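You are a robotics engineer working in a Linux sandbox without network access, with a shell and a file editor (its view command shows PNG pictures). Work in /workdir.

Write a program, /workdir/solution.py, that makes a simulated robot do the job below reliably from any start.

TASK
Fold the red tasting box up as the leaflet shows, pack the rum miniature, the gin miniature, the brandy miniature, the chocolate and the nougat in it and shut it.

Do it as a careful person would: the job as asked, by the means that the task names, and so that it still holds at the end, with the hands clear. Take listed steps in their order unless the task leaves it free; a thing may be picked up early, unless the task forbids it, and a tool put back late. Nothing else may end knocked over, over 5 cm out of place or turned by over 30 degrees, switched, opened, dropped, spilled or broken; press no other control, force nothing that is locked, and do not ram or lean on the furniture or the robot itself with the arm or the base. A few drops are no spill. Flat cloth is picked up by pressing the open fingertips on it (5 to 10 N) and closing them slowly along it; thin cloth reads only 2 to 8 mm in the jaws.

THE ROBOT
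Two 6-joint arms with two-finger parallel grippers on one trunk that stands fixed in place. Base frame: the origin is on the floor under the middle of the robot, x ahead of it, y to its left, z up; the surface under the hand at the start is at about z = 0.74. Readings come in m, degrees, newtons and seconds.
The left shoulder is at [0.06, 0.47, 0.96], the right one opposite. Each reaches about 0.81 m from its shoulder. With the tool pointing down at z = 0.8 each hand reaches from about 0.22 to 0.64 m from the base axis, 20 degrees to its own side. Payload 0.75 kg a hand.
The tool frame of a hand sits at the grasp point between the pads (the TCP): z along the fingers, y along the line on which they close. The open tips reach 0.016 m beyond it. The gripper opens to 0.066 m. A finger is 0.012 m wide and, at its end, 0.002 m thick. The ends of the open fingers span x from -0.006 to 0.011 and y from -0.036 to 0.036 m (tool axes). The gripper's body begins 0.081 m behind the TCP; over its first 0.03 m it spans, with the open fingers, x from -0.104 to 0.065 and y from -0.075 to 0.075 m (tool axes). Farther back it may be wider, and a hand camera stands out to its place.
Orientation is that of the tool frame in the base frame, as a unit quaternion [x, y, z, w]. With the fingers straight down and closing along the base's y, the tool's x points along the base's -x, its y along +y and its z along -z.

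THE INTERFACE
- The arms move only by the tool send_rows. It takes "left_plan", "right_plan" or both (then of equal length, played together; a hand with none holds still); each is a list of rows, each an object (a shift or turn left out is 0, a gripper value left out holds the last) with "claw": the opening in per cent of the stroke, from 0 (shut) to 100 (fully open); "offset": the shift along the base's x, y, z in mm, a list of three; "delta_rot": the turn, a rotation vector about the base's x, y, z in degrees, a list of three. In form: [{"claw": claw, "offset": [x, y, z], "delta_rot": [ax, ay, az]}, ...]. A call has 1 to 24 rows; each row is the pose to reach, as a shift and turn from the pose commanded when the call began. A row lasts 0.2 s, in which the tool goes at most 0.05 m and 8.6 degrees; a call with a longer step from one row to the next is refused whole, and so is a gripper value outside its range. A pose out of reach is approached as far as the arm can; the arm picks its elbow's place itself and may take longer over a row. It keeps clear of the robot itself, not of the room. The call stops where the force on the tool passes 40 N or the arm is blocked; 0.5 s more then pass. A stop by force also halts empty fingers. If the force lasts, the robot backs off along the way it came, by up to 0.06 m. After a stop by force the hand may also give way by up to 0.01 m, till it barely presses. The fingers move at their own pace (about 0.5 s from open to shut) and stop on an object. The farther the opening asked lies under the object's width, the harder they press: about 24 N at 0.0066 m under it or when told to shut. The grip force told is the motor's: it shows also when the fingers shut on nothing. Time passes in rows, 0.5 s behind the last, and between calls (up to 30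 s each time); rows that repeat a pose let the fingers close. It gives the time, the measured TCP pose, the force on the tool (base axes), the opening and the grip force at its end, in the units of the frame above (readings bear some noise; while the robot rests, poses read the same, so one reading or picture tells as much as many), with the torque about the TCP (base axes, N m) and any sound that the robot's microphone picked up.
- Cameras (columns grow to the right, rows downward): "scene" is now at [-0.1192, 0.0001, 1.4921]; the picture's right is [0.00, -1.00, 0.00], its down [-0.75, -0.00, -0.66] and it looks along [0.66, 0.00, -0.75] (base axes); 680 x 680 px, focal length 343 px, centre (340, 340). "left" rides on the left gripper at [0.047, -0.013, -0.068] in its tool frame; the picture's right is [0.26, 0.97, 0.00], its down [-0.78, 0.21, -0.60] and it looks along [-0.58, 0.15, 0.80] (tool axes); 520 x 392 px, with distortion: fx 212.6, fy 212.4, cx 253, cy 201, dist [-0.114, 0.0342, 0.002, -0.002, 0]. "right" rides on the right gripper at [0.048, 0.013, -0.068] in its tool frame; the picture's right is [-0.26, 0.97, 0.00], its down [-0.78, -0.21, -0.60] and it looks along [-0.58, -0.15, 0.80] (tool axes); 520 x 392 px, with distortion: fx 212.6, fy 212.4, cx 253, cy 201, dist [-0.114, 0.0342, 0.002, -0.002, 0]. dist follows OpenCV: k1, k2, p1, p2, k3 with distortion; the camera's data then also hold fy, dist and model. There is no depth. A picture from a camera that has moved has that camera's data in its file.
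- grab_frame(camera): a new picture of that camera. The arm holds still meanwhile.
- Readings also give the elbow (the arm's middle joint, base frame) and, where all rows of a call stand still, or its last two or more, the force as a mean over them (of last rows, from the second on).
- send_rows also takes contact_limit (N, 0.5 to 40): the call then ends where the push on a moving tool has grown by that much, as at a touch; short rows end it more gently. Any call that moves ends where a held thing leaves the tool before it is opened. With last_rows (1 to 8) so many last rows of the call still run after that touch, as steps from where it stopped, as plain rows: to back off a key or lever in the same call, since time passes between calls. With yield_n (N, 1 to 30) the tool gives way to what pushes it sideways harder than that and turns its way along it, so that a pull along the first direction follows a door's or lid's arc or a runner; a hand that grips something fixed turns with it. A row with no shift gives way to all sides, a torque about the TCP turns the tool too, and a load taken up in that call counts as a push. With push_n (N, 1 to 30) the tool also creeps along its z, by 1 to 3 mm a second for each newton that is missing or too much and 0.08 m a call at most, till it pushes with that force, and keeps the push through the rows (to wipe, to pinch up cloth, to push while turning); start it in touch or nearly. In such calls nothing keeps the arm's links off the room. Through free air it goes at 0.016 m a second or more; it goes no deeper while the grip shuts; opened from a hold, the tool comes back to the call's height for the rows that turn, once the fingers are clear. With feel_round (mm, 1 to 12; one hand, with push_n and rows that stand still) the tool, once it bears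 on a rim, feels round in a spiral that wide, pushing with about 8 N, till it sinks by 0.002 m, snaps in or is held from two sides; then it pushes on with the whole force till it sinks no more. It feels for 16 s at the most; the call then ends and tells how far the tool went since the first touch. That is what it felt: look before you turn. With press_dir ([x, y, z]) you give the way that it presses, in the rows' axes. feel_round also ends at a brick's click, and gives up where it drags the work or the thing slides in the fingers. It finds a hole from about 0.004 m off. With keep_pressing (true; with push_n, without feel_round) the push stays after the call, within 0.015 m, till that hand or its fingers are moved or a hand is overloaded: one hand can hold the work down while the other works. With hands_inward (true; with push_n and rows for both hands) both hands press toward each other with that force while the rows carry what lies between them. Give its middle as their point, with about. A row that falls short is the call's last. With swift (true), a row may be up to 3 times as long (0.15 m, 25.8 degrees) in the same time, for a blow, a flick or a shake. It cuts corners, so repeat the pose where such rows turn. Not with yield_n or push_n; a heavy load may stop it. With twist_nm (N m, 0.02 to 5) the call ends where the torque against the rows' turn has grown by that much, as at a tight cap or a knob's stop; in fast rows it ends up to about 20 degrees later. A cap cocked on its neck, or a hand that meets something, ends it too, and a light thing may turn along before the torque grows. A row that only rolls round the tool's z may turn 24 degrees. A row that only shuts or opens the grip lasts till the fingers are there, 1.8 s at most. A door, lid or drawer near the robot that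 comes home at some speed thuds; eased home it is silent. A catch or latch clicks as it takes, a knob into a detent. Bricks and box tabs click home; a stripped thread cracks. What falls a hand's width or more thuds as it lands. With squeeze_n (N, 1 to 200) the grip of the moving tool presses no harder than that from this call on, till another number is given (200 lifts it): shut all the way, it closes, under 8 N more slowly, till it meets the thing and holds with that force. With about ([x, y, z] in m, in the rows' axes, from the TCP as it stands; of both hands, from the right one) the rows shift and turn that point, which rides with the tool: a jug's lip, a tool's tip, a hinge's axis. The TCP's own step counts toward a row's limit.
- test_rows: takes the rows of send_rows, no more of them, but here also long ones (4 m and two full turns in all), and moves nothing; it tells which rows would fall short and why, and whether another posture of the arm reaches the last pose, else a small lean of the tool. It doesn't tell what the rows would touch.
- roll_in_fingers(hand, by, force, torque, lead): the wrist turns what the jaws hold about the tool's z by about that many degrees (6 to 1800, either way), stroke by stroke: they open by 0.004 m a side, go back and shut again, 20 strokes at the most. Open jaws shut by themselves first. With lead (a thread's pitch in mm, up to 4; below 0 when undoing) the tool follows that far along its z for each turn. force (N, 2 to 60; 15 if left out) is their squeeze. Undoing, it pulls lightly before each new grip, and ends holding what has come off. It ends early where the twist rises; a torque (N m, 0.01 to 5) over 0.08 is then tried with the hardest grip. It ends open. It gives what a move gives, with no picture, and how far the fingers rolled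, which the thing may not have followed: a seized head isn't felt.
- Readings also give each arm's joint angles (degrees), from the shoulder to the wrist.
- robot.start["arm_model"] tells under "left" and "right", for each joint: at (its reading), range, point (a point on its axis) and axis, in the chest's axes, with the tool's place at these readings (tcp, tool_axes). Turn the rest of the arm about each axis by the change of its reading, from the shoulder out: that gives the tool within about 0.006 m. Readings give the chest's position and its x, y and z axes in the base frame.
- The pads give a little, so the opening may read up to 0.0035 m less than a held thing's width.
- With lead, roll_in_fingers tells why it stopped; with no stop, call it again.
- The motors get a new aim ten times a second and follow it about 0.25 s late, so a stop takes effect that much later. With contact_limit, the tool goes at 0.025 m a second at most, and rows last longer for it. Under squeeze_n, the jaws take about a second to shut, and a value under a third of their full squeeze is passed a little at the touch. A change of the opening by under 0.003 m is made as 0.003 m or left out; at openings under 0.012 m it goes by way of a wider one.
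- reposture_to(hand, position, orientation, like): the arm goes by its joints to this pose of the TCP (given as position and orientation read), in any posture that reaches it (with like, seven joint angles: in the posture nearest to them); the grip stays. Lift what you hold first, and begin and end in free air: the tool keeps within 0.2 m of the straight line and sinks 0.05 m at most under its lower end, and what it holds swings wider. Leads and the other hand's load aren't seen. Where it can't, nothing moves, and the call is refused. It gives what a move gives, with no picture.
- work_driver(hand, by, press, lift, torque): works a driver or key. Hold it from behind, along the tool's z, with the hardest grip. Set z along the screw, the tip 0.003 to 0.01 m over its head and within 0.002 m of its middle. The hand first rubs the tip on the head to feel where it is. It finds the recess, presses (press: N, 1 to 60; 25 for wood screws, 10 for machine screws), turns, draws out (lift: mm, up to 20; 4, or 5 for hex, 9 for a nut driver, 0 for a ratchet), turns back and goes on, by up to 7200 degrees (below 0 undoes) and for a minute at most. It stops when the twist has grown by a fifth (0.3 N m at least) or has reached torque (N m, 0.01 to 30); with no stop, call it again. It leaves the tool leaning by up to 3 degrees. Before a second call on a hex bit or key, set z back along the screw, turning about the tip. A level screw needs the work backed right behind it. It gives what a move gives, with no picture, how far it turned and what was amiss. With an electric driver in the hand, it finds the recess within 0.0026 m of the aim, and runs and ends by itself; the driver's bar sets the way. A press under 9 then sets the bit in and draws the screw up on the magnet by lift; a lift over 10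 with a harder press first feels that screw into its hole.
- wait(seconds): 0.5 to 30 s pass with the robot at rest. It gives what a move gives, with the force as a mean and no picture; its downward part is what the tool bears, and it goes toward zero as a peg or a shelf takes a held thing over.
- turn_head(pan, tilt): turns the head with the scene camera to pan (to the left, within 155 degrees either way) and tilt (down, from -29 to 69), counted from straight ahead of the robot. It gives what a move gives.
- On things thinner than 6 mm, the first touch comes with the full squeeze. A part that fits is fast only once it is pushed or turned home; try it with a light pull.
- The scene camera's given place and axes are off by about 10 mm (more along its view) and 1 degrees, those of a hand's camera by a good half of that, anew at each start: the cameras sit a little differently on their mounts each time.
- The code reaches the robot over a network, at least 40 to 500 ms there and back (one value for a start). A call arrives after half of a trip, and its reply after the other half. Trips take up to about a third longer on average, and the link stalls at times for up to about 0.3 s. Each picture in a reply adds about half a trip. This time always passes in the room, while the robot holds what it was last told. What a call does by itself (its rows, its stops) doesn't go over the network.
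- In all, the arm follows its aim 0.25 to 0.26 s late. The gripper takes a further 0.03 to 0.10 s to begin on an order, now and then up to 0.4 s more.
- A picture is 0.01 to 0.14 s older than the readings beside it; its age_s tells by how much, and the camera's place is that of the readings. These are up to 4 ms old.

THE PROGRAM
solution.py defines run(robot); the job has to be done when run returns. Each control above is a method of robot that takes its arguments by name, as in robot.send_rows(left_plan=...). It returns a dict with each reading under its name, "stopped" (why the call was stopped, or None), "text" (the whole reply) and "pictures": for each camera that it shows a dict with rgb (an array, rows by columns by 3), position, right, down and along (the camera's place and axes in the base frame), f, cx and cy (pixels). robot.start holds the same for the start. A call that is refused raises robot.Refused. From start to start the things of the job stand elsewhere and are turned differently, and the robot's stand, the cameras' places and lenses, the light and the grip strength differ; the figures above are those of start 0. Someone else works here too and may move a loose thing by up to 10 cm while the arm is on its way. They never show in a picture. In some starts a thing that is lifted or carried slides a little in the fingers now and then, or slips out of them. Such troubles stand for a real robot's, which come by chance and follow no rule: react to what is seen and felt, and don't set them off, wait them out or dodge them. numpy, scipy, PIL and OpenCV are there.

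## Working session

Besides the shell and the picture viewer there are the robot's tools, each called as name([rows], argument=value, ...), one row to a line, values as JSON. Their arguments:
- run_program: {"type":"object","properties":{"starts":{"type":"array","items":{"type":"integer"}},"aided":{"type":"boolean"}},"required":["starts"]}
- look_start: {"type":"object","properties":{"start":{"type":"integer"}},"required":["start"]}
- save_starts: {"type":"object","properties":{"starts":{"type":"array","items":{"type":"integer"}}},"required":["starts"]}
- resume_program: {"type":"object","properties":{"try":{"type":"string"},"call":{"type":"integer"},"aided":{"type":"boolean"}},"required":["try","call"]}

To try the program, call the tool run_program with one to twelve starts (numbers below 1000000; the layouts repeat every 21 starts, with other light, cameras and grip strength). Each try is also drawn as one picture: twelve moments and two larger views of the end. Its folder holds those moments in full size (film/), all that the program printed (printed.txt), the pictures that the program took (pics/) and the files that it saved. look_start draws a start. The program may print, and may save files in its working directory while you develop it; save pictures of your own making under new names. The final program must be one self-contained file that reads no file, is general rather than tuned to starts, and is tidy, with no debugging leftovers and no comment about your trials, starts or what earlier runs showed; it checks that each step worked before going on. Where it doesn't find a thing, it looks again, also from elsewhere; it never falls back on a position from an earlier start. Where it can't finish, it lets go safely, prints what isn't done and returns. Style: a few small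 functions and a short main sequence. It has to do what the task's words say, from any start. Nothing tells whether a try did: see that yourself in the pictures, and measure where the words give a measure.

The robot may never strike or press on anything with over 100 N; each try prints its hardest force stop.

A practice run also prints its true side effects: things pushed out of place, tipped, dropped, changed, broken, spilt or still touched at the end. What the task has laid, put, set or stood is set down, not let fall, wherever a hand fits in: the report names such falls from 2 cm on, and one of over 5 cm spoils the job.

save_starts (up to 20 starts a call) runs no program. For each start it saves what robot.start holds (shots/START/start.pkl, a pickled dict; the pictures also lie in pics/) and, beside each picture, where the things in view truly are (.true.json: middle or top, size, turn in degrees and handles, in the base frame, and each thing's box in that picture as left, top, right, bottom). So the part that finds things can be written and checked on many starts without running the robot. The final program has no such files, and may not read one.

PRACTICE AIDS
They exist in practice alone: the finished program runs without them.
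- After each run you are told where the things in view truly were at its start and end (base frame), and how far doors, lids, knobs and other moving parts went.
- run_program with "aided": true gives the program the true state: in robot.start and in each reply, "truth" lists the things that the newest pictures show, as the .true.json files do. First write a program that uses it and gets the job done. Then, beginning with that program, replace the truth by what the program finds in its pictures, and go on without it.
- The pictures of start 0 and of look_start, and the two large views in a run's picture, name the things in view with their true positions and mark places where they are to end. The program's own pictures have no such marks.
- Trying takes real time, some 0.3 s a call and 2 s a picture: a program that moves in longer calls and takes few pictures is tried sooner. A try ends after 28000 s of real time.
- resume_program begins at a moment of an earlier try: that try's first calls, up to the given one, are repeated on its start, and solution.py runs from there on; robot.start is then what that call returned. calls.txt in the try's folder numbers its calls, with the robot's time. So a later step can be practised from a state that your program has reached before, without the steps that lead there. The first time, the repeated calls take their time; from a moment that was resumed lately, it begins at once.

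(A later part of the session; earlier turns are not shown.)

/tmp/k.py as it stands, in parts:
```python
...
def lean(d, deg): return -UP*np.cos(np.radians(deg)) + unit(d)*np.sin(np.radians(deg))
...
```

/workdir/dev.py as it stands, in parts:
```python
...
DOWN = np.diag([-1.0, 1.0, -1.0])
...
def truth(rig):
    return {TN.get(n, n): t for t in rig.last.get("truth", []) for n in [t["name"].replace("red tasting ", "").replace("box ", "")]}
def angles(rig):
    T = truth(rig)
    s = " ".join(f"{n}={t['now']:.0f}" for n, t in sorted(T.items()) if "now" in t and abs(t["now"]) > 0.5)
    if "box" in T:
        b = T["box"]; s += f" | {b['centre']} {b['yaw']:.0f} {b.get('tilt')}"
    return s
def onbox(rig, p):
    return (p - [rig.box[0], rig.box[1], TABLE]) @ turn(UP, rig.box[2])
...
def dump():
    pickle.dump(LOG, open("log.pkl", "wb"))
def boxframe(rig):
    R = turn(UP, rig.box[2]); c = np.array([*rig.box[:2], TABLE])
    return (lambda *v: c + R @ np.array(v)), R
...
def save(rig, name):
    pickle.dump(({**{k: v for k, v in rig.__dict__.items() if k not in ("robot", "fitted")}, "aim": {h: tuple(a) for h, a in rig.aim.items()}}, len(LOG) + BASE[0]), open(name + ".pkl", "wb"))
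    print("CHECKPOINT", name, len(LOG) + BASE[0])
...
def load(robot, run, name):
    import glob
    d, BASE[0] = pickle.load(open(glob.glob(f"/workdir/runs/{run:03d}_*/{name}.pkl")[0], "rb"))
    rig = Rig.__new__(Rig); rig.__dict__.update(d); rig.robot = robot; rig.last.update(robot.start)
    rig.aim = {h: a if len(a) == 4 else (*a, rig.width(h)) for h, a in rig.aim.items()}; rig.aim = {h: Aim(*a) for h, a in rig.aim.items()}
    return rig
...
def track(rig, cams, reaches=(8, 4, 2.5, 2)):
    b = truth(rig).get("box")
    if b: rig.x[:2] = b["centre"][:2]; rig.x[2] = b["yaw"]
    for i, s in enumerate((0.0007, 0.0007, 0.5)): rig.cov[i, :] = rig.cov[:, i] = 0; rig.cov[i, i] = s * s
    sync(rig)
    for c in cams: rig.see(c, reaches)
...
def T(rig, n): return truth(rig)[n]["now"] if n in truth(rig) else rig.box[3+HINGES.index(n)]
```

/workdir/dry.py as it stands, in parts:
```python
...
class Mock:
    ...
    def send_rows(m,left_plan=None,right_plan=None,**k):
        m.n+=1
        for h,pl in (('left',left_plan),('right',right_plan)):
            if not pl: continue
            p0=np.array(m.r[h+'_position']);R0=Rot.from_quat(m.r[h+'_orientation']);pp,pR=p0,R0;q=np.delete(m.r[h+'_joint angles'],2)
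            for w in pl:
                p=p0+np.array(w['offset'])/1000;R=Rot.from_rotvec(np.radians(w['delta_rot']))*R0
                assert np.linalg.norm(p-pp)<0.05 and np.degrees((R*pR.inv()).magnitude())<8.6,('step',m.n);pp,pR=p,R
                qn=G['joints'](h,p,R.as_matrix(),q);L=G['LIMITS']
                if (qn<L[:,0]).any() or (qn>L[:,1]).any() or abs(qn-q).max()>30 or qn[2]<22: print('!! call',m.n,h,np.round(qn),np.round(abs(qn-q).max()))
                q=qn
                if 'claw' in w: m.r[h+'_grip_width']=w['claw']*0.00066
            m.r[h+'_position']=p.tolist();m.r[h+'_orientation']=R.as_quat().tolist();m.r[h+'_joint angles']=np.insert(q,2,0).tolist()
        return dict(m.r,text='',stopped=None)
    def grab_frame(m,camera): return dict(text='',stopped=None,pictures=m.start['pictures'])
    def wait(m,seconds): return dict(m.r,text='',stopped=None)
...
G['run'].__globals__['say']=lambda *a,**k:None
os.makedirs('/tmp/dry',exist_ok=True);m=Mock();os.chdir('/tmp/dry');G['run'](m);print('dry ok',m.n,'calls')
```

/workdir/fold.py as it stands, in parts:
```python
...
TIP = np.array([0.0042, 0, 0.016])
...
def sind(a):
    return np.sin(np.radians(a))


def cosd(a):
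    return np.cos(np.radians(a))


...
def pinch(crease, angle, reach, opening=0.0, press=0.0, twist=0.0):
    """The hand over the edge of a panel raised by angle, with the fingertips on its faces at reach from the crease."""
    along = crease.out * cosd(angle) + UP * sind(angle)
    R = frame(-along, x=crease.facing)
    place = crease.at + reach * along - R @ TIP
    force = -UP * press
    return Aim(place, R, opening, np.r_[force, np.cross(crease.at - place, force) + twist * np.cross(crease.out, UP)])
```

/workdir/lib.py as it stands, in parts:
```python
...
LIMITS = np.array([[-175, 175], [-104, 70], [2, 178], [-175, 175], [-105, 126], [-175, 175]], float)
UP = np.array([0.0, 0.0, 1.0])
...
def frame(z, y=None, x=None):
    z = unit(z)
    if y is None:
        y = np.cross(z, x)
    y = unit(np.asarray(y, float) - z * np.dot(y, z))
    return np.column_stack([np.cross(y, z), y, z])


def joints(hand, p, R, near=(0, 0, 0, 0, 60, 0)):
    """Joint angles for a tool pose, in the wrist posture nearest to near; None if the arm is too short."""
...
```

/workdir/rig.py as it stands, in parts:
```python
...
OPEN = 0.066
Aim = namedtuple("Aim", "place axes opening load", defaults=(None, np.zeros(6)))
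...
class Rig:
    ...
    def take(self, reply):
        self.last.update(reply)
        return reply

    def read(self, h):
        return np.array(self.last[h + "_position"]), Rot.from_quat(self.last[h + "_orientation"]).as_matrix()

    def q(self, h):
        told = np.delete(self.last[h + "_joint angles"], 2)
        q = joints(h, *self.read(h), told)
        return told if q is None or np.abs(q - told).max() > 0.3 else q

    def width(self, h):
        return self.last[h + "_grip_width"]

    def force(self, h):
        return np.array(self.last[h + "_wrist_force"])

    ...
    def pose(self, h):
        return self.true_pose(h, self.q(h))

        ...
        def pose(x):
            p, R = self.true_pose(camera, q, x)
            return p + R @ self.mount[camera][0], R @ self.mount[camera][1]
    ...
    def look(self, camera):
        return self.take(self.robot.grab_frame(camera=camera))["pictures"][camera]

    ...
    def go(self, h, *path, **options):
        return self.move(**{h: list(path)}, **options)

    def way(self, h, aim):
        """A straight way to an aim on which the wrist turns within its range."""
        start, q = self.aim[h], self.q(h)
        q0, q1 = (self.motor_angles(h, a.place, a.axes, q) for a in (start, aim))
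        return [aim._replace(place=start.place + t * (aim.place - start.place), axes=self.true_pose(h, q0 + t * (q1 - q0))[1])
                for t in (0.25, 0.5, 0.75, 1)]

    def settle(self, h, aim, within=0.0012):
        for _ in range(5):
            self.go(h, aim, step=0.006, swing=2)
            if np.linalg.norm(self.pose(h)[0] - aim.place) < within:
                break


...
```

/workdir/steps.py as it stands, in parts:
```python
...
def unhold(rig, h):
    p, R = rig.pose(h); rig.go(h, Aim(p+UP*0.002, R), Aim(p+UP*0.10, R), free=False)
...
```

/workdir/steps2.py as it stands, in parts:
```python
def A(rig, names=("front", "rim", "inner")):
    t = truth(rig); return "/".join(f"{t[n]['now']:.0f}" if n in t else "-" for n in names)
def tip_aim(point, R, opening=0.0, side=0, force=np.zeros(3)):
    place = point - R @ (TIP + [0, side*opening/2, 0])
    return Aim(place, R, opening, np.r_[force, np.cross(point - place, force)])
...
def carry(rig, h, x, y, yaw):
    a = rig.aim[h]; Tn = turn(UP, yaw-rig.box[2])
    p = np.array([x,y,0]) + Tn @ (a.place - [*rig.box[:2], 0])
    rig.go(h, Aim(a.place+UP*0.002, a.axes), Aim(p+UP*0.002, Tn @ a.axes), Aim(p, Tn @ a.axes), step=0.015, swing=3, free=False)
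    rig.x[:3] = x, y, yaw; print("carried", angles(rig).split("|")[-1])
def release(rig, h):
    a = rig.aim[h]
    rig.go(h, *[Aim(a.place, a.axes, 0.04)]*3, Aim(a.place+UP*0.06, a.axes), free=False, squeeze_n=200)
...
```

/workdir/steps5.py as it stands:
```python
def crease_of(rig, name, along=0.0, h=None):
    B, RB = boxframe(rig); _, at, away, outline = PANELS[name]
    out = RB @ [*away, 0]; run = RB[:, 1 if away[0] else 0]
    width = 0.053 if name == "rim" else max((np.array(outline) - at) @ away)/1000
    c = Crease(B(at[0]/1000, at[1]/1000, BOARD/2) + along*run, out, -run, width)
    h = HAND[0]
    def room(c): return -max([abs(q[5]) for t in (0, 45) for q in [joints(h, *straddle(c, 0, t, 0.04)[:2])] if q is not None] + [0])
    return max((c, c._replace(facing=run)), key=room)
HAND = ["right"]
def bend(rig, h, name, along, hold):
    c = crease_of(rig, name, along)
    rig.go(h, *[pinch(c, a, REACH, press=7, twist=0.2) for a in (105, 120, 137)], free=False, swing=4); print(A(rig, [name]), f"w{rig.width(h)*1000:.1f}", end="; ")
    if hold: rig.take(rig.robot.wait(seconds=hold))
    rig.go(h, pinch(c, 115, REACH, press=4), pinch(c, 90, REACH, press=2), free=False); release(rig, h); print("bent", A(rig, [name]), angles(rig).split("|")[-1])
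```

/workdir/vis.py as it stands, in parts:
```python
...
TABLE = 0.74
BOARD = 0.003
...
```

```bash
cd /workdir
cat > steps6.py <<'E'
def lid_point(rig, back, lid, r, off=0.0, x=0.0):
    """A point r from the lid's crease and off outside its middle plane; also the lid's direction and outward normal."""
    B, RB = boxframe(rig); d = lambda a: RB @ [0, cosd(a), sind(a)]
    return B(x, 0.0765, BOARD/2) + 0.0475*d(back) + r*d(back+lid) + off*d(back+lid-90), d(back+lid), d(back+lid-90)
def best(h, *options):
    def room(aims):
        qs = [joints(h, a.place, a.axes) for a in aims]
        return -999 if any(q is None for q in qs) else min(min((q-LIMITS[:,0]).min(), (LIMITS[:,1]-q).min()) for q in qs) - 0.01*max(abs(q[5]) for q in qs)
    return max(options, key=room)
LIDS = ("back", "lid", "flap", "wing+", "wing-", "hind+", "hind-")
def st(rig, *hs):
    return " ".join(f"{h[0]}{np.round(onbox(rig, rig.pose(h)[0] + rig.pose(h)[1]@TIP)*1000)} F{rig.force(h)}" for h in hs) + " " + A(rig, LIDS) + angles(rig).split("|")[-1]
def raise_back(rig, h, g):
    B, RB = boxframe(rig); X, Y = RB[:,0], RB[:,1]
    R = frame(lean(Y, 20), x=Y); p = B(0, 0.01, BOARD)
    rig.go(g, *rig.way(g, tip_aim(p+UP*0.10, R, 0.04)), tip_aim(p+UP*0.004, R, 0.04)); rig.go(g, tip_aim(p, R, 0.04, 0, -12*UP), free=False)
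    track(rig, []); B, RB = boxframe(rig); X, Y = RB[:,0], RB[:,1]
    def onflap(a, s, w, up=0.0):
        p, _, _ = lid_point(rig, a, 0, 0.1443); d = RB @ [0, cosd(a+81), sind(a+81)]
        return tip_aim(p + (0.018+up)*d, frame(-d, x=s*X), w)
    s = 1 if best(h, [onflap(0, 1, 0), onflap(40, 1, 0)], [onflap(0, -1, 0), onflap(40, -1, 0)])[0].axes[:,0]@X > 0 else -1
    rig.go(h, *rig.way(h, onflap(0, s, 0.03, 0.06))); rig.settle(h, onflap(0, s, 0.03), 0.002)
    rig.go(h, *[onflap(0, s, 0)]*3, free=False)
    rig.go(h, *[onflap(a, s, 0) for a in (10, 20, 30, 40, 45)], free=False, step=0.015); print(st(rig, h))
    rig.take(rig.robot.wait(seconds=3))
    rig.go(h, onflap(35, s, 0), onflap(24, s, 0), *[onflap(22, s, 0.04)]*3, onflap(22, s, 0.04, 0.05), free=False, step=0.015); print(st(rig, h))
def lid_push(rig, back, lid, tilt, s=1, r=0.12, off=0.0015, f=0.0, w=0.0, x=0.0):
    B, RB = boxframe(rig); p, d, n = lid_point(rig, back, lid, r, off, x)
    return tip_aim(p, frame(lean(-RB[:,1], tilt), x=s*RB[:,0]), w, 0, -f*n)
def item(rig, name):
    t = truth(rig)[name]; a = t["yaw"] + (90 if "mini" in name else 0)
    return np.array(t["centre"][:2] + [TABLE]), np.array([cosd(a), sind(a), 0])
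def pack(rig, h, name, to, axis, shift, squeeze, width):
    rig.look("scene"); c, d = item(rig, name); B, RB = boxframe(rig); to = B(*to, BOARD); axis = RB @ [*axis, 0]
    def pair(s, e):
        return [tip_aim(c + e*shift*d + 0.006*UP, frame(-UP, x=s*e*d), width+0.02), tip_aim(to + shift*axis + 0.006*UP, frame(-UP, x=s*axis), 0)]
    a, b = best(h, *([pair(1, 1), pair(-1, 1)] if "mini" in name else [pair(-1, 1), pair(-1, -1)]))
    up = lambda a, z, w=None: Aim(a.place + z*UP, a.axes, a.opening if w is None else w)
    rig.go(h, Aim(np.r_[rig.aim[h].place[:2], 0.95], rig.aim[h].axes)); rig.go(h, *rig.way(h, up(a, 0.19)), up(a, 0.04)); rig.settle(h, up(a, 0.025), 0.002); rig.settle(h, a, 0.0015)
    rig.go(h, *[up(a, 0, 0)]*6, free=False, squeeze_n=squeeze); f0 = rig.take(rig.robot.wait(seconds=0.5))[h+"_wrist_force"]; print(name, f"w{rig.width(h)*1000:.1f}", end=" ")
    rig.go(h, up(a, 0.19, 0)); rig.look(h); rig.go(h, *rig.way(h, up(b, 0.19)), up(b, 0.07)); rig.settle(h, up(b, 0.055), 0.001); rig.look(h)
    rig.go(h, b, step=0.01, free=False); rig.go(h, up(b, -0.001), free=False); print(f"w{rig.width(h)*1000:.1f}", st(rig, h))
    rig.go(h, *[up(b, 0, width+0.006)]*3, up(b, 0.06, width+0.006), free=False, squeeze_n=200, step=0.01); rig.look(h); rig.go(h, up(b, 0.19, width+0.006))
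    t = truth(rig).get(name); print("   at", t and (np.round(onbox(rig, np.array(t["centre"]))*1000), t["yaw"], t["tilt"]))
E
cat > e40.py <<'E'
def run(robot):
    rig = load(robot, 56, "c"); track(rig, []); h = "right"; HAND[0] = h
    c = crease_of(rig, "front", 0.0); c = c._replace(at=c.at - 0.003*c.out)
    rig.go(h, *rig.way(h, pinch(c, 90, 0.08, 0.04))); rig.settle(h, pinch(c, 90, 0.02, 0.04)); rig.go(h, *[pinch(c, 90, 0.02, 0)]*4, free=False, squeeze_n=200)
    carry(rig, h, 0.38, -0.04, 0); release(rig, h); rig.look("scene"); track(rig, [])
    raise_back(rig, "left", "right"); save(rig, "a"); h = "left"
    a0 = T(rig, "back")
    s = 1 if best(h, *[[lid_push(rig, b, l, t, s) for b, l, t in ((a0, 0, 70), (90, 0, 60), (90, 45, 30), (90, 90, 0))] for s in (1, -1)])[0].axes[:,0]@boxframe(rig)[1][:,0] > 0 else -1
    print("s", s)
    a = lid_push(rig, a0, 0, 55, s, 0.17, 0.02)
    rig.go(h, *rig.way(h, Aim(a.place + 0.1*UP + [0, 0.03, 0], a.axes, 0)), a); print(st(rig, h), rig.q(h))
    for part in ([lid_push(rig, a0, 0, 60, s, 0.13, 0.02)], [lid_push(rig, b, 0, 65, s, 0.125, f=2) for b in (35, 45, 55)], [lid_push(rig, b, 0, 60, s, f=2) for b in (65, 75, 85)], [lid_push(rig, 90, 5, 55, s, f=2)]):
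        rig.go(h, *part, step=0.015, free=False); print(st(rig, h))
    rig.look("scene"); rig.look("left"); rig.take(robot.wait(seconds=3))
    rig.go(h, *[lid_push(rig, b, 0, 60, s) for b in (80, 65, 50, 40)], lid_push(rig, 40, 0, 60, s, 0.18, 0.01), step=0.02, free=False); print(st(rig, h))
    unhold(rig, "right"); rig.go(h, Aim(rig.aim[h].place + 0.08*UP, rig.aim[h].axes)); rig.go(h, *rig.way(h, Aim(np.array([0.35, 0.33, 0.97]), DOWN, OPEN)))
    rig.go("right", *rig.way("right", Aim(np.array([0.33, -0.2, 0.97]), DOWN, OPEN))); rig.look("scene"); track(rig, []); print(angles(rig)); save(rig, "b")
    for name, x in (("rum miniature", 0.054), ("gin miniature", 0), ("brandy miniature", -0.054)):
        pack(rig, "right", name, (x, -0.0155), (0, 1), -0.01, 15, 0.042); track(rig, [])
    rig.go("right", *rig.way("right", Aim(np.array([0.33, -0.3, 0.97]), DOWN, OPEN))); save(rig, "c")
    for name, e in (("chocolate", 1), ("nougat", -1)):
        pack(rig, "left", name, (0.046*e, 0.052), (e, 0), -0.02, 6, 0.036); track(rig, [])
    rig.go(h, *rig.way(h, Aim(np.array([0.35, 0.33, 0.97]), DOWN, OPEN))); rig.look("scene"); save(rig, "d"); dump()
E
./mk steps.py steps2.py steps3.py steps5.py steps6.py e40.py && cat > dry2.py <<'E'
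"""kinematic dry run from a checkpoint: dry2.py RUN NAME"""
import sys,pickle,glob
run,name=int(sys.argv[1]),sys.argv[2]; sys.argv=['x','8']
src=open('dry.py').read()
d,_=pickle.load(open(glob.glob(f"/workdir/runs/{run:03d}_*/{name}.pkl")[0],"rb"))
exec(src.replace("m=Mock();","m=Mock();t=m.start['truth'];m.start=dict(d['last']);n={x['name'] for x in m.start['truth']};m.start['truth']=m.start['truth']+[x for x in t if x['name'] not in n and 'box' not in x['name']];m.r=dict(m.start);"))
E
python3 dry2.py 56 c 2>&1 | cut -c1-200 | grep -v '^l\[' | head -50
```

```text
carried  [0.449, -0.013, 0.741] 2 0
Traceback (most recent call last):
  File "/workdir/dry2.py", line 6, in <module>
    exec(src.replace("m=Mock();","m=Mock();t=m.start['truth'];m.start=dict(d['last']);n={x['name'] for x in m.start['truth']};m.start['truth']=m.start['truth']+[x for x in t if x['name'] not in n and 
    ~~~~^^^^^^^^^^^^^^^^^^^^^^^^^^^^^^^^^^^^^^^^^^^^^^^^^^^^^^^^^^^^^^^^^^^^^^^^^^^^^^^^^^^^^^^^^^^^^^^^^^^^^^^^^^^^^^^^^^^^^^^^^^^^^^^^^^^^^^^^^^^^^^^^^^^^^^^^^^^^^^^^^^^^^^^^^^^^^^^^^^^^^^^^^^^^^^^^
  File "<string>", line 30, in <module>
  File "solution.py", line 846, in run
    carry(rig, h, 0.38, -0.04, 0); release(rig, h); rig.look("scene"); track(rig, [])
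                                                    ~~~~~~~~^^^^^^^^^
  File "solution.py", line 370, in look
    return self.take(self.robot.grab_frame(camera=camera))["pictures"][camera]
           ~~~~~~~~~~~~~~~~~~~~~~~~~~~~~~~~~~~~~~~~~~~~~~~~~~~~~~~~~~~^^^^^^^^
KeyError: 'scene'
```

```bash
cd /workdir && sed -i "s/def grab_frame(m,camera): return dict(text='',stopped=None,pictures=m.start\['pictures'\])/def grab_frame(m,camera): return dict(text='',stopped=None,pictures={camera:None})/" dry.py && python3 dry2.py 56 c 2>&1 | cut -c1-170 | grep -v '^l\[' | head -50
```

```text
carried  [0.449, -0.013, 0.741] 2 0
CHECKPOINT a 399
s 1
flap=82 front=90 hind-=84 inner=101 rim=78 side-=89 wing+=80 wing-=81 | [0.449, -0.013, 0.741] 2 0
CHECKPOINT b 415
rum miniature w0.0 w0.0 r[ 54. -25.   7.] F[-0.6  0.   0.3] 0/-0/82/80/81/-/84 [0.449, -0.013, 0.741] 2 0
   at (array([  23., -432.,   10.]), -166.0, 0)
gin miniature w0.0 w0.0 r[ -1. -26.   8.] F[-0.6  0.   0.3] 0/-0/82/80/81/-/84 [0.449, -0.013, 0.741] 2 0
   at (array([ 214., -234.,   10.]), -63.0, 0)
brandy miniature w0.0 w0.0 r[-55. -26.   7.] F[-0.6  0.   0.3] 0/-0/82/80/81/-/84 [0.449, -0.013, 0.741] 2 0
   at (array([ -93., -252.,   10.]), -122.0, 0)
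CHECKPOINT c 483
chocolate w0.0 Traceback (most recent call last):
  File "/workdir/dry2.py", line 6, in <module>
    exec(src.replace("m=Mock();","m=Mock();t=m.start['truth'];m.start=dict(d['last']);n={x['name'] for x in m.start['truth']};m.start['truth']=m.start['truth']+[x for x i
    ~~~~^^^^^^^^^^^^^^^^^^^^^^^^^^^^^^^^^^^^^^^^^^^^^^^^^^^^^^^^^^^^^^^^^^^^^^^^^^^^^^^^^^^^^^^^^^^^^^^^^^^^^^^^^^^^^^^^^^^^^^^^^^^^^^^^^^^^^^^^^^^^^^^^^^^^^^^^^^^^^^^^^^
  File "<string>", line 30, in <module>
  File "solution.py", line 863, in run
    pack(rig, "left", name, (0.046*e, 0.052), (e, 0), -0.02, 6, 0.036); track(rig, [])
    ~~~~^^^^^^^^^^^^^^^^^^^^^^^^^^^^^^^^^^^^^^^^^^^^^^^^^^^^^^^^^^^^^^
  File "solution.py", line 838, in pack
    rig.go(h, up(a, 0.19, 0)); rig.look(h); rig.go(h, *rig.way(h, up(b, 0.19)), up(b, 0.07)); rig.settle(h, up(b, 0.055), 0.001); rig.look(h)
                                                       ~~~~~~~^^^^^^^^^^^^^^^^
  File "solution.py", line 447, in way
    q0, q1 = (self.motor_angles(h, a.place, a.axes, q) for a in (start, aim))
    ^^^^^^
  File "solution.py", line 447, in <genexpr>
    q0, q1 = (self.motor_angles(h, a.place, a.axes, q) for a in (start, aim))
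              ~~~~~~~~~~~~~~~~~^^^^^^^^^^^^^^^^^^^^^^^
  File "solution.py", line 384, in motor_angles
    raise Failed(f"the {h} hand can't reach {np.round(p, 3)}")
<run_path>.Failed: the left hand can't reach [0.41  0.012 0.955]
```

```bash
cd /workdir && sed -i 's/carry(rig, h, 0.38, -0.04, 0)/carry(rig, h, 0.36, 0.0, 0)/' e40.py && ./mk steps.py steps2.py steps3.py steps5.py steps6.py e40.py && python3 dry2.py 56 c 2>&1 | cut -c1-170 | grep -v '^l\[' | grep -E '!!|dry|Fail'
```

```text
dry ok 123 calls
```

resume_program(try="056_start8", call=382, aided=true)

```text
start 8: the program crashed; ended at 1041 s after 149 calls; force stops 2, the hardest at 65 N; side effects: chocolate pack is still touched; flask gin was dropped, not set down; gin miniature was let fall 5 cm into its place; picture: runs/057_start8/film.png
truly, at the start (base frame, m): red tasting box middle [0.461, -0.058, 0.741], turned 7.0 degrees; rum miniature middle [0.403, -0.472, 0.75], turned -166.0 degrees; red tasting box inside top [0.46, -0.056, 0.743], turned 7.0 degrees; gin miniature middle [0.594, -0.274, 0.75], turned -63.0 degrees; brandy miniature middle [0.32, -0.268, 0.75], turned 177.0 degrees; chocolate middle [0.566, 0.335, 0.749], turned 4.0 degrees; nougat middle [0.46, 0.41, 0.749], turned 108.0 degrees; red tasting box left front ear middle [0.348, -0.175, 0.741], turned to -0.0 degrees (shut 90.0, open 0.0); red tasting box left back ear middle [0.324, 0.026, 0.741], turned to 0.0 degrees (shut 90.0, open 0.0); red tasting box left lid wing middle [0.322, 0.126, 0.741], turned to 0.0 degrees (shut 90.0, open 0.0); red tasting box inner wall middle [0.479, -0.212, 0.741], turned to -0.0 degrees (shut 90.0, open 0.0); red tasting box wall top middle [0.476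, -0.185, 0.741], turned to -0.0 degrees (shut 90.0, open 0.0); red tasting box back wall middle [0.449, 0.042, 0.741], turned to -0.0 degrees (shut 90.0, open 0.0); red tasting box lid middle [0.437, 0.137, 0.741], turned to 0.0 degrees (shut 90.0, open 0.0); red tasting box front wall middle [0.473, -0.158, 0.741], turned to -0.0 degrees (shut 90.0, open 0.0); red tasting box left side middle [0.336, -0.073, 0.741], turned to 0.0 degrees (shut 90.0, open 0.0)
truly, at the end (base frame, m): red tasting box middle [0.362, -0.068, 0.741], turned -6.0 degrees; rum miniature middle [0.417, -0.089, 0.753], turned -6.0 degrees; red tasting box inside top [0.362, -0.067, 0.743], turned -6.0 degrees; gin miniature middle [0.594, -0.273, 0.75], turned -61.0 degrees; brandy miniature middle [0.309, -0.077, 0.753], turned -6.0 degrees; chocolate middle [0.572, 0.335, 0.946], turned 3.0 degrees; nougat middle [0.46, 0.41, 0.749], turned 108.0 degrees; red tasting box wall top middle [0.354, -0.142, 0.79], turned to 76.3 degrees (shut 90.0, open 0.0); red tasting box lid flap middle [0.387, 0.162, 0.852], turned to 75.9 degrees (shut 90.0, open 0.0); red tasting box front wall middle [0.354, -0.145, 0.766], turned to 89.6 degrees (shut 90.0, open 0.0); red tasting box inner wall middle [0.355, -0.138, 0.768], turned to 102.6 degrees (shut 90.0, open 0.0); red tasting box right lid wing middle [0.48, 0.093, 0.808], turned to 80.0 degrees (shut 90.0, open 0.0); red tasting box lid middle [0.381, 0.112, 0.791], turned to 28.1 degrees (shut 90.0, open 0.0); red tasting box left side middle [0.26, -0.058, 0.766], turned to 88.8 degrees (shut 90.0, open 0.0); red tasting box right side middle [0.463, -0.079, 0.766], turned to 88.8 degrees (shut 90.0, open 0.0); tasting box leaflet middle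 [0.799, 0.128, 0.873], turned -103.0 degrees
truly, parts that move: red tasting box left front ear turns from 90 (shut) to 0 (open) degrees: -0 at the start, -0 to 89.6 on the way, 89.6 at the end; red tasting box left back ear turns from 90 (shut) to 0 (open) degrees: 0 at the start, 0 to 84.3 on the way, 83.9 at the end; red tasting box left lid wing turns from 90 (shut) to 0 (open) degrees: 0 at the start, 0 to 137.9 on the way, 81.2 at the end; red tasting box inner wall turns from 90 (shut) to 0 (open) degrees: -0 at the start, -0 to 102.6 on the way, 102.6 at the end; red tasting box wall top turns from 90 (shut) to 0 (open) degrees: -0 at the start, -0 to 78.2 on the way, 76.3 at the end; red tasting box back wall turns from 90 (shut) to 0 (open) degrees: -0 at the start, -0.8 to 28.8 on the way, 8.5 at the end; red tasting box lid turns from 90 (shut) to 0 (open) degrees: 0 at the start, -0.5 to 60.2 on the way, 28.1 at the end; red tasting box front wall turns from 90 (shut) to 0 (open) degrees: -0 at the start, -0 to 89.9 on the way, 89.6 at the end
 in row 3 (left hand): the force on the tool passed its limit a []
l[ 12. 303.  12.] F[-0.7 -0.7  4.7] 6/-/75/-/-/85/84 [0.363, 0.003, 0.741] 0 0
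l[ 15. 185. 137.] F[ 0.   2.6 -3.8] 25/28/76/-/-/85/84 [0.363, -0.018, 0.742] -2 0
l[ 15. 102. 160.] F[-3.9  4.5  2.9] 29/41/76/-/81/85/84 [0.362, -0.063, 0.741] -6 0
l[ 14.  74. 161.] F[-3.6  5.1  3. ] 21/60/76/80/81/85/84 [0.362, -0.067, 0.741] -6 0
l[  8. 262. 135.] F[ 3.5 -0.8 -2.5] 8/28/76/-/81/85/- [0.362, -0.068, 0.741] -6 0
flap=76 front=90 hind-=84 inner=103 lid=28 rim=76 side+=89 side-=89 wing-=81 | [0.362, -0.068, 0.741] -6 0
CHECKPOINT b 420
rum miniature w41.6 w41.6 r[ 56. -24.  12.] F[0.9 1.4 0.1] 8/-/76/-/-/85/84 [0.362, -0.068, 0.741] -6 0
   at (array([ 57., -15.,  13.]), -6.0, 0)
STOP  ['right hand out of reach, approached as far as the arm can: row 24 (row 24: the arm is stretched; short by 0.01 m and 5.0 degrees)']
gin miniature w41.6 STOP stopped in row 6 (right hand): the held thing left the tool; the comma []
w0.0 r[ -2. -27.  10.] F[0.5 0.4 2. ] 8/28/-/-/-/85/84 [0.362, -0.068, 0.741] -6 0
   at (array([ 252., -180.,   10.]), -61.0, 0)
brandy miniature w41.6 w41.6 r[-52. -25.   9.] F[ 0.2 -0.9  0.4] 8/-/-/-/-/85/84 [0.362, -0.068, 0.741] -6 0
   at (array([-52., -14.,  13.]), -6.0, 0)
CHECKPOINT c 514
chocolate w35.6 Traceback (most recent call last):
  File "<frozen runpy>", line 203, in _run_module_as_main
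  File "<frozen runpy>", line 88, in _run_code
  File "solution.py", line 863, in run
    pack(rig, "left", name, (0.046*e, 0.052), (e, 0), -0.02, 6, 0.036); track(rig, [])
    ~~~~^^^^^^^^^^^^^^^^^^^^^^^^^^^^^^^^^^^^^^^^^^^^^^^^^^^^^^^^^^^^^^
  File "solution.py", line 838, in pack
    rig.go(h, up(a, 0.19, 0)); rig.look(h); rig.go(h, *rig.way(h, up(b, 0.19)), up(b, 0.07)); rig.settle(h, up(b, 0.055), 0.001); rig.look(h)
                                                       ~~~~~~~^^^^^^^^^^^^^^^^
  File "solution.py", line 447, in way
    q0, q1 = (self.motor_angles(h, a.place, a.axes, q) for a in (start, aim))
    ^^^^^^
  File "solution.py", line 447, in <genexpr>
    q0, q1 = (self.motor_angles(h, a.place, a.axes, q) for a in (start, aim))
              ~~~~~~~~~~~~~~~~~^^^^^^^^^^^^^^^^^^^^^^^
  File "solution.py", line 384, in motor_angles
    raise Failed(f"the {h} hand can't reach {np.round(p, 3)}")
<run_path>.Failed: the left hand can't reach [ 0.397 -0.019  0.955]
```

```bash
cd /workdir && head -12 runs/057_start8/printed.txt | cut -c1-220; python3 sheet.py 57 4 0.62 film@:8 170,190,510,446
```

```text
carried  [0.362, 0.003, 0.747] 0 1
l[  1. 202. 146.] F[-6.   7.6  0.7] 23/27/75/-/-/85/- [0.363, 0.003, 0.741] 0 0
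l[  1. 234. 140.] F[ 0.4  0.1 -2.2] 6/-/75/-/-/85/84 [0.363, 0.003, 0.741] 0 0
CHECKPOINT a 404
s 1
STOP stopped in row 12 (left hand): the force on the tool passed its limit  []
l[  6. 301.  10.] F[0.1 0.9 6. ] 6/-/75/-/-/85/84 [0.363, 0.003, 0.741] 0 0 [ -0.3438  36.6483 130.0387  78.9804  55.4819 106.7197]
STOP stopped in row 3 (left hand): the force on the tool passed its limit a []
l[ 12. 303.  12.] F[-0.7 -0.7  4.7] 6/-/75/-/-/85/84 [0.363, 0.003, 0.741] 0 0
l[ 15. 185. 137.] F[ 0.   2.6 -3.8] 25/28/76/-/-/85/84 [0.363, -0.018, 0.742] -2 0
l[ 15. 102. 160.] F[-3.9  4.5  2.9] 29/41/76/-/81/85/84 [0.362, -0.063, 0.741] -6 0
l[ 14.  74. 161.] F[-3.6  5.1  3. ] 21/60/76/80/81/85/84 [0.362, -0.067, 0.741] -6 0
```

View /workdir/v/a.png

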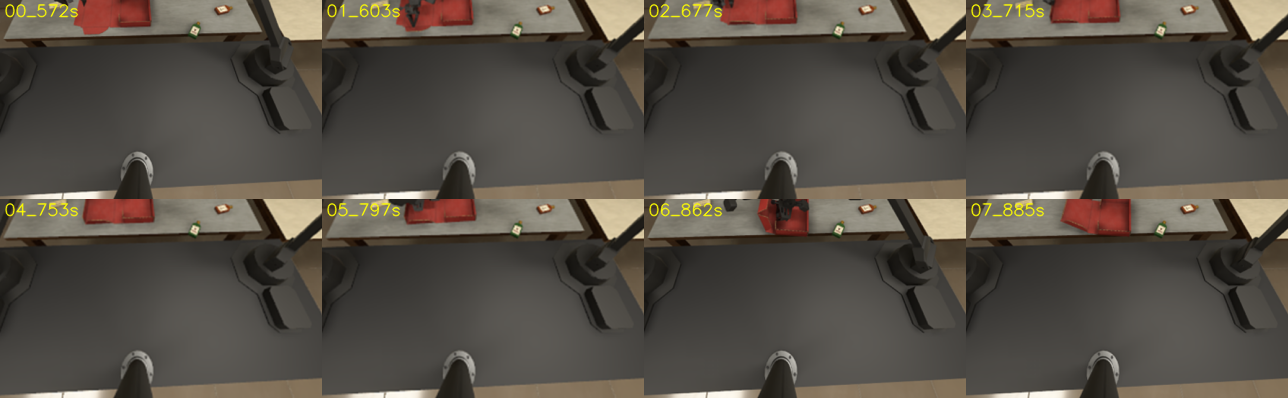

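```bash
cd /workdir
ls runs/057_start8/pics | grep png | tail -22 | tr '\n' ' '; python3 sheet.py 57 4 0.62 hand@-10:; grep -n "" runs/057_start8/calls.txt | sed -n '462,480p' | cut -c1-150
```

```text
455_scene.png 474_scene.png 475_left.png 483_scene.png 484_scene.png 501_right.png 509_right.png 513_right.png 515_scene.png 533_right.png 540_right.png 544_right.png 546_scene.png 563_right.png 571_right.png 575_right.png 578_scene.png 594_left.png 462:462 948.5 s send_rows
463:463 949.3 s send_rows
464:464 950.2 s send_rows
465:465 951.0 s send_rows
466:466 952.9 s send_rows
467:467 954.0 s wait
468:468 957.0 s send_rows
469:469 958.2 s send_rows
470:470 958.4 s grab_frame
471:471 962.5 s send_rows
472:472 963.8 s send_rows
473:473 964.7 s send_rows
474:474 965.6 s send_rows
475:475 966.4 s send_rows
476:476 967.3 s send_rows
477:477 967.4 s grab_frame
478:478 969.3 s send_rows
479:479 970.2 s send_rows
480:480 972.6 s send_rows
```

View /workdir/v/a.png

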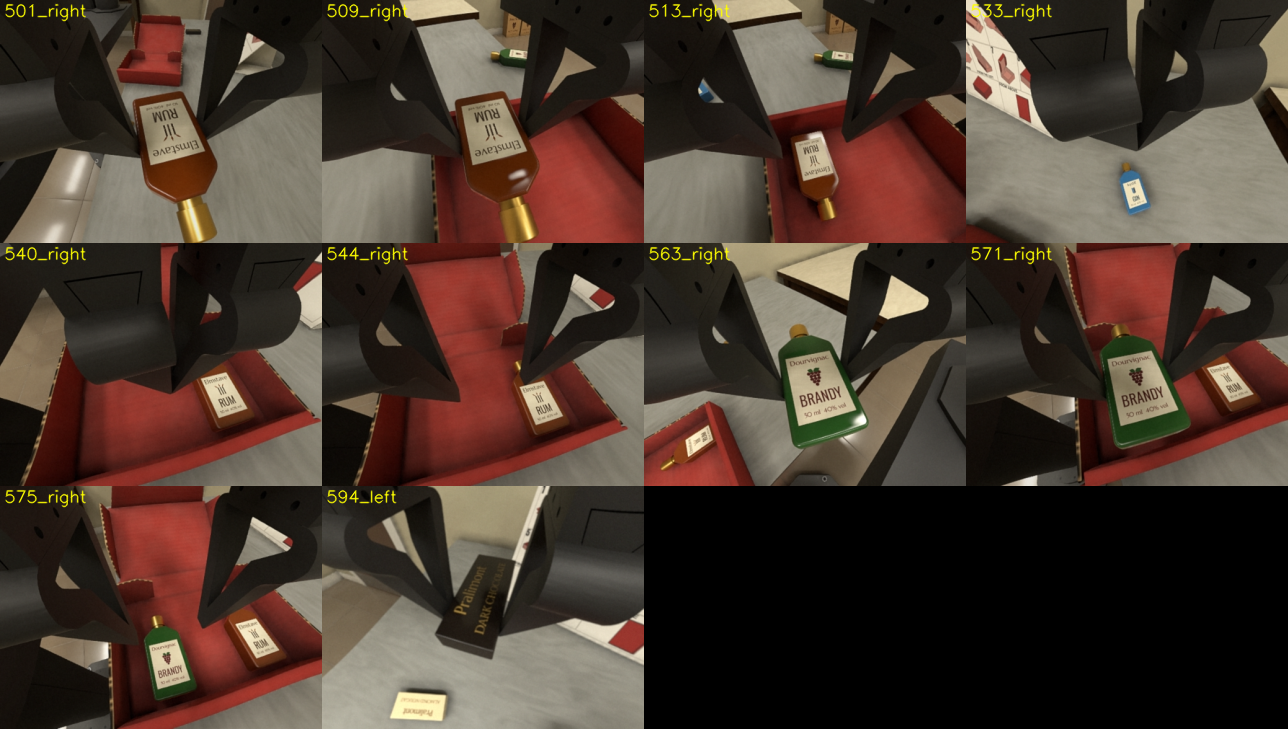

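```bash
cd /workdir && python3 - <<'E'
s=open('steps6.py').read()
a=s.index("    def onflap(a, s, w"); b=s.index("def lid_push")
s=s[:a]+'''    def onflap(a, phi, s, w, up=0.0, pull=0.0):
        p, along, _ = lid_point(rig, a, 0, 0.1443); d = RB @ [0, cosd(phi), sind(phi)]
        return tip_aim(p + (0.018+up)*d, frame(-d, x=s*X), w, 0, pull*along)
    s = 1 if best(h, *[[onflap(0, 81, s, 0), onflap(90, 110, s, 0)] for s in (1, -1)])[0].axes[:,0]@X > 0 else -1
    rig.go(h, *rig.way(h, onflap(0, 81, s, 0.03, 0.06))); rig.settle(h, onflap(0, 81, s, 0.03), 0.002)
    rig.go(h, *[onflap(0, 81, s, 0)]*3, free=False)
    for part in ((10, 20, 30), (40, 50, 60), (70, 80), (90,)):
        rig.go(h, *[onflap(a, 81+0.33*a, s, 0, 0, 2) for a in part], free=False, step=0.015); print(st(rig, h))
    rig.take(rig.robot.wait(seconds=5))
    rig.go(h, *[onflap(a, phi, s, 0) for a, phi in ((80, 116), (70, 120), (60, 125), (50, 128))], free=False, step=0.015); print(st(rig, h), rig.q(h))
    rig.go(h, *[onflap(50, 128, s, 0.04)]*3, onflap(50, 128, s, 0.04, 0.035), free=False, step=0.015); print(st(rig, h))
    rig.go(h, Aim(rig.aim[h].place + 0.03*UP + 0.05*Y, frame(-UP, x=s*X)))
'''+s[b:]
s=s.replace('''rig.go(h, Aim(np.r_[rig.aim[h].place[:2], 0.95], rig.aim[h].axes)); rig.go(h, *rig.way(h, up(a, 0.19)), up(a, 0.04))''','''H = 0.08 if "mini" in name else 0.2; over = lambda a, w=None: up(a, H, w) if "mini" in name else Aim(np.array([0.36, 0.22, 0.95]), a.axes, a.opening if w is None else w)
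    rig.go(h, *rig.way(h, up(a, H if "mini" in name else 0.17)), up(a, 0.04))''')
s=s.replace('''rig.go(h, up(a, 0.19, 0)); rig.look(h); rig.go(h, *rig.way(h, up(b, 0.19)), up(b, 0.07))''','''rig.go(h, up(a, 0.08 if "mini" in name else 0.17, 0), step=0.015); rig.look(h)
    if rig.width(h) < 0.02: rig.go(h, up(a, 0.08), squeeze_n=200); return pack(rig, h, name, *args)
    rig.go(h, *rig.way(h, over(b)), *([] if "mini" in name else [up(b, 0.18)]), up(b, 0.07))''')
s=s.replace('''rig.look(h); rig.go(h, up(b, 0.19, width+0.006))''','''rig.look(h); rig.go(h, *([] if "mini" in name else [up(b, 0.18, width+0.006)]), over(b, width+0.006))''')
s=s.replace('''    rig.look("scene"); c, d''','''    args = to, axis, shift, squeeze, width; rig.look("scene"); c, d''')
open('steps6.py','w').write(s)
E
cat > e41.py <<'E'
def run(robot):
    rig = load(robot, 56, "c"); track(rig, []); h = "right"; HAND[0] = h
    c = crease_of(rig, "front", 0.0); c = c._replace(at=c.at - 0.003*c.out)
    rig.go(h, *rig.way(h, pinch(c, 90, 0.08, 0.04))); rig.settle(h, pinch(c, 90, 0.02, 0.04)); rig.go(h, *[pinch(c, 90, 0.02, 0)]*4, free=False, squeeze_n=200)
    carry(rig, h, 0.36, 0.0, 0); release(rig, h); rig.look("scene"); track(rig, []); save(rig, "a")
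    raise_back(rig, "left", "right"); h = "left"
    rig.go(h, *rig.way(h, Aim(np.array([0.35, 0.33, 0.97]), DOWN, OPEN))); unhold(rig, "right")
    rig.go("right", *rig.way("right", Aim(np.array([0.33, -0.2, 0.9]), DOWN, OPEN))); rig.look("scene"); track(rig, []); print(angles(rig)); save(rig, "b")
    for name, x in (("rum miniature", 0.054), ("gin miniature", 0), ("brandy miniature", -0.054)):
        pack(rig, "right", name, (x, -0.0155), (0, 1), -0.01, 200, 0.042); track(rig, [])
    rig.go("right", *rig.way("right", Aim(np.array([0.33, -0.3, 0.9]), DOWN, OPEN))); save(rig, "c")
    for name, e in (("chocolate", 1), ("nougat", -1)):
        pack(rig, "left", name, (0.046*e, 0.052), (e, 0), -0.02, 6, 0.036); track(rig, [])
    rig.go(h, *rig.way(h, Aim(np.array([0.35, 0.33, 0.97]), DOWN, OPEN))); rig.look("scene"); save(rig, "d"); dump()
E
./mk steps.py steps2.py steps3.py steps5.py steps6.py e41.py && sed -i "s/m.r\[h+'_grip_width'\]=w\['claw'\]\*0.00066/m.r[h+'_grip_width']=w['claw']*0.00066 or 0.03/" dry.py && python3 dry2.py 56 c 2>&1 | cut -c1-200 | grep -E '!!|dry|Fail|Err|\] \['
```

```text
  File "/workdir/dry2.py", line 6, in <module>
TypeError: '>' not supported between instances of 'float' and 'NoneType'
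```

```bash
cd /workdir && sed -i "s/                if (qn<L/                if qn is None: print('!! far',m.n,h,np.round(p,3));qn=q\n                if (qn<L/" dry.py && python3 dry2.py 56 c 2>&1 | cut -c1-200 | grep -E '!!|dry|Fail|Err|\] \['
```

```text
!! far 17 left [0.373 0.058 0.972]
dry ok 107 calls
```

```bash
cd /workdir && sed -i "s/81+0.33\*a/81+0.25*a/; s/((80, 116), (70, 120)/((80, 110), (70, 117)/" steps6.py && ./mk steps.py steps2.py steps3.py steps5.py steps6.py e41.py && python3 dry2.py 56 c 2>&1 | cut -c1-200 | grep -E '!!|dry|Fail|Err|\] \['
```

```text
dry ok 107 calls
```

resume_program(try="056_start8", call=382, aided=true)

```text
start 8: the program ran to its end; ended at 1067 s after 165 calls; force stops 0; side effects: none; picture: runs/058_start8/film.png
truly, at the start (base frame, m): red tasting box middle [0.461, -0.058, 0.741], turned 7.0 degrees; rum miniature middle [0.403, -0.472, 0.75], turned -166.0 degrees; red tasting box inside top [0.46, -0.056, 0.743], turned 7.0 degrees; gin miniature middle [0.594, -0.274, 0.75], turned -63.0 degrees; brandy miniature middle [0.32, -0.268, 0.75], turned 177.0 degrees; chocolate middle [0.566, 0.335, 0.749], turned 4.0 degrees; nougat middle [0.46, 0.41, 0.749], turned 108.0 degrees; red tasting box left front ear middle [0.348, -0.175, 0.741], turned to -0.0 degrees (shut 90.0, open 0.0); red tasting box left back ear middle [0.324, 0.026, 0.741], turned to 0.0 degrees (shut 90.0, open 0.0); red tasting box left lid wing middle [0.322, 0.126, 0.741], turned to 0.0 degrees (shut 90.0, open 0.0); red tasting box inner wall middle [0.479, -0.212, 0.741], turned to -0.0 degrees (shut 90.0, open 0.0); red tasting box wall top middle [0.476, -0.185, 0.741], turned to -0.0 degrees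 (shut 90.0, open 0.0); red tasting box back wall middle [0.449, 0.042, 0.741], turned to -0.0 degrees (shut 90.0, open 0.0); red tasting box lid middle [0.437, 0.137, 0.741], turned to 0.0 degrees (shut 90.0, open 0.0); red tasting box front wall middle [0.473, -0.158, 0.741], turned to -0.0 degrees (shut 90.0, open 0.0); red tasting box left side middle [0.336, -0.073, 0.741], turned to 0.0 degrees (shut 90.0, open 0.0)
truly, at the end (base frame, m): red tasting box middle [0.366, 0.003, 0.741], turned -1.0 degrees; rum miniature middle [0.42, -0.015, 0.753], turned -1.0 degrees; red tasting box inside top [0.367, 0.004, 0.743], turned -1.0 degrees; gin miniature middle [0.367, -0.01, 0.753], turned -1.0 degrees; brandy miniature middle [0.314, -0.011, 0.753], turned -1.0 degrees; chocolate middle [0.415, 0.055, 0.752], turned -2.0 degrees; nougat middle [0.325, 0.057, 0.752], turned 179.0 degrees; red tasting box lid flap middle [0.371, 0.222, 0.889], turned to 41.7 degrees (shut 90.0, open 0.0); red tasting box lid middle [0.37, 0.17, 0.819], turned to 10.1 degrees (shut 90.0, open 0.0); red tasting box left lid wing middle [0.27, 0.162, 0.834], turned to 81.3 degrees (shut 90.0, open 0.0); red tasting box right lid wing middle [0.47, 0.157, 0.834], turned to 80.0 degrees (shut 90.0, open 0.0); red tasting box wall top middle [0.365, -0.071, 0.79], turned to 76.3 degrees (shut 90.0, open 0.0); red tasting box front wall middle [0.365, -0.074, 0.766], turned to 89.6 degrees (shut 90.0, open 0.0); red tasting box inner wall middle [0.365, -0.067, 0.768], turned to 102.6 degrees (shut 90.0, open 0.0); red tasting box back wall middle [0.369, 0.099, 0.755], turned to 34.4 degrees (shut 90.0, open 0.0); red tasting box left back ear middle [0.293, 0.08, 0.766], turned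 to 85.3 degrees (shut 90.0, open 0.0)
truly, parts that move: red tasting box left front ear turns from 90 (shut) to 0 (open) degrees: -0 at the start, -0 to 89.6 on the way, 89.6 at the end; red tasting box left back ear turns from 90 (shut) to 0 (open) degrees: 0 at the start, 0 to 85.3 on the way, 85.3 at the end; red tasting box left lid wing turns from 90 (shut) to 0 (open) degrees: 0 at the start, 0 to 81.3 on the way, 81.3 at the end; red tasting box inner wall turns from 90 (shut) to 0 (open) degrees: -0 at the start, -0 to 102.6 on the way, 102.6 at the end; red tasting box wall top turns from 90 (shut) to 0 (open) degrees: -0 at the start, -0 to 78.2 on the way, 76.3 at the end; red tasting box back wall turns from 90 (shut) to 0 (open) degrees: -0 at the start, -1.3 to 76.6 on the way, 34.4 at the end; red tasting box lid turns from 90 (shut) to 0 (open) degrees: 0 at the start, -0.1 to 28.2 on the way, 10.1 at the end; red tasting box front wall turns from 90 (shut) to 0 (open) degrees: -0 at the start, -0 to 89.9 on the way, 89.6 at the end
carried  [0.365, 0.002, 0.749] 0 1
CHECKPOINT a 392
l[  1. 242. 114.] F[-0.6  3.3 -3.6] 21/12/56/-/-/-/- [0.365, 0.003, 0.741] 0 0
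l[  2. 167. 183.] F[-7.1  7.1  1.9] 41/26/30/-/-/-/- [0.366, 0.002, 0.741] -1 0
l[  1.  98. 205.] F[-8.6  7.3 -0.4] 61/28/11/-/-/-/- [0.366, 0.002, 0.741] -1 0
l[  0.  62. 207.] F[-10.    9.8  -2.1] 75/-/4/-/-/88/- [0.366, 0.002, 0.741] -1 0
l[  4. 189. 161.] F[ 3.1 -4.3  2.9] 36/19/74/-/-/-/- [0.366, 0.003, 0.741] -1 0 [ 53.2125  39.2904  67.1612 -24.4696 105.1321  50.7065]
l[  3. 163. 182.] F[-4.9  6.4 -0.9] 46/13/48/-/-/-/- [0.366, 0.003, 0.741] -1 0
flap=42 fore+=90 front=90 inner=103 lid=10 rim=76 side-=89 wing+=80 wing-=81 | [0.366, 0.003, 0.741] -1 0
CHECKPOINT b 412
rum miniature w41.3 w41.3 r[ 53. -27.   9.] F[-1.4 -0.9  0.4] 34/-/42/-/-/86/85 [0.366, 0.003, 0.741] -1 0
   at (array([ 54., -17.,  13.]), -1.0, 0)
gin miniature w41.3 w41.3 r[  0. -23.  12.] F[0.3 1.4 1.1] 34/-/-/-/-/86/85 [0.366, 0.003, 0.741] -1 0
   at (array([  1., -13.,  13.]), -1.0, 0)
brandy miniature w41.3 w41.3 r[-53. -25.  11.] F[-0.7  0.2  1.8] 34/-/42/-/-/-/85 [0.366, 0.003, 0.741] -1 0
   at (array([-52., -15.,  13.]), -1.0, 0)
CHECKPOINT c 487
chocolate w35.6 w35.6 l[26. 52. 12.] F[ 1.1 -0.8  1. ] 34/10/-/80/-/86/85 [0.366, 0.003, 0.741] -1 0
   at (array([48., 53., 12.]), -2.0, 0)
nougat w35.0 w35.0 l[-25.  52.  11.] F[ 0.2 -0.3  1.2] 34/10/-/-/-/86/85 [0.366, 0.003, 0.741] -1 0
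   at (array([-42.,  53.,  12.]), 179.0, 0)
CHECKPOINT d 547
```

```bash
cd /workdir
cat > e42.py <<'E'
def run(robot):
    rig = load(robot, 58, "d"); track(rig, []); h, g = "left", "right"
    B, RB = boxframe(rig); X, Y = RB[:,0], RB[:,1]
    R = frame(lean(Y, 40), x=Y); p = B(0, -0.03, 0.023)
    rig.go(g, *rig.way(g, tip_aim(p+UP*0.08-0.03*Y, R)), tip_aim(p+UP*0.004, R)); rig.go(g, tip_aim(p, R, 0, 0, -10*UP), free=False)
    s = 1
    a = lid_push(rig, 34, 10, 70, s, 0.15, 0.03)
    rig.go(h, *rig.way(h, Aim(a.place + 0.07*UP + 0.03*Y, a.axes, 0)), a); rig.settle(h, lid_push(rig, 34, 10, 70, s, 0.10, 0.012), 0.002); rig.look("scene"); print(st(rig, h))
    for part in ([(40, 10, 70, 0.105), (55, 10, 70, 0.112)], [(72, 10, 65, 0.122)], [(88, 10, 55, 0.132)], [(90, 22, 45, 0.134)]):
        rig.go(h, *[lid_push(rig, b, l, t, s, r, f=2.5) for b, l, t, r in part], step=0.012, free=False); print(st(rig, h))
    rig.take(robot.wait(seconds=3)); p, R = rig.pose(g); rig.go(g, Aim(p+0.004*UP, R), Aim(p+0.05*UP-0.04*Y, R), Aim(p+0.06*UP-0.12*Y, R), free=False)
    rig.look("scene"); print(st(rig, h)); save(rig, "a")
    for b, l, t, r, f in ((90, 32, 40, 0.13, 2.5), (90, 42, 32, 0.125, 2.5), (90, 48, 28, 0.122, 4), (90, 52, 25, 0.12, 7), (90, 56, 22, 0.118, 10)):
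        rig.go(h, lid_push(rig, b, l, t, s, r, f=f), step=0.008, free=False); print(st(rig, h))
        if T(rig, "lid") > 54: break
    rig.look("scene"); rig.look("right"); print(angles(rig)); save(rig, "b"); dump()
E
./mk steps.py steps2.py steps3.py steps5.py steps6.py e42.py && python3 dry2.py 58 d 2>&1 | cut -c1-200 | grep -E '!!|dry|Fail|Err|\] \['
```

```text
!! call 10 left [ 42.  20. 103.  60.  38. 176.] 8.0
!! call 10 left [  44.   21.   99.   52.   38. -176.] 352.0
dry ok 16 calls
```

```bash
cd /workdir && sed -i 's/    s = 1$/    s = -1/' e42.py && ./mk steps.py steps2.py steps3.py steps5.py steps6.py e42.py && python3 dry2.py 58 d 2>&1 | cut -c1-200 | grep -E '!!|dry|Fail|Err|\] \['
```

```text
dry ok 17 calls
```

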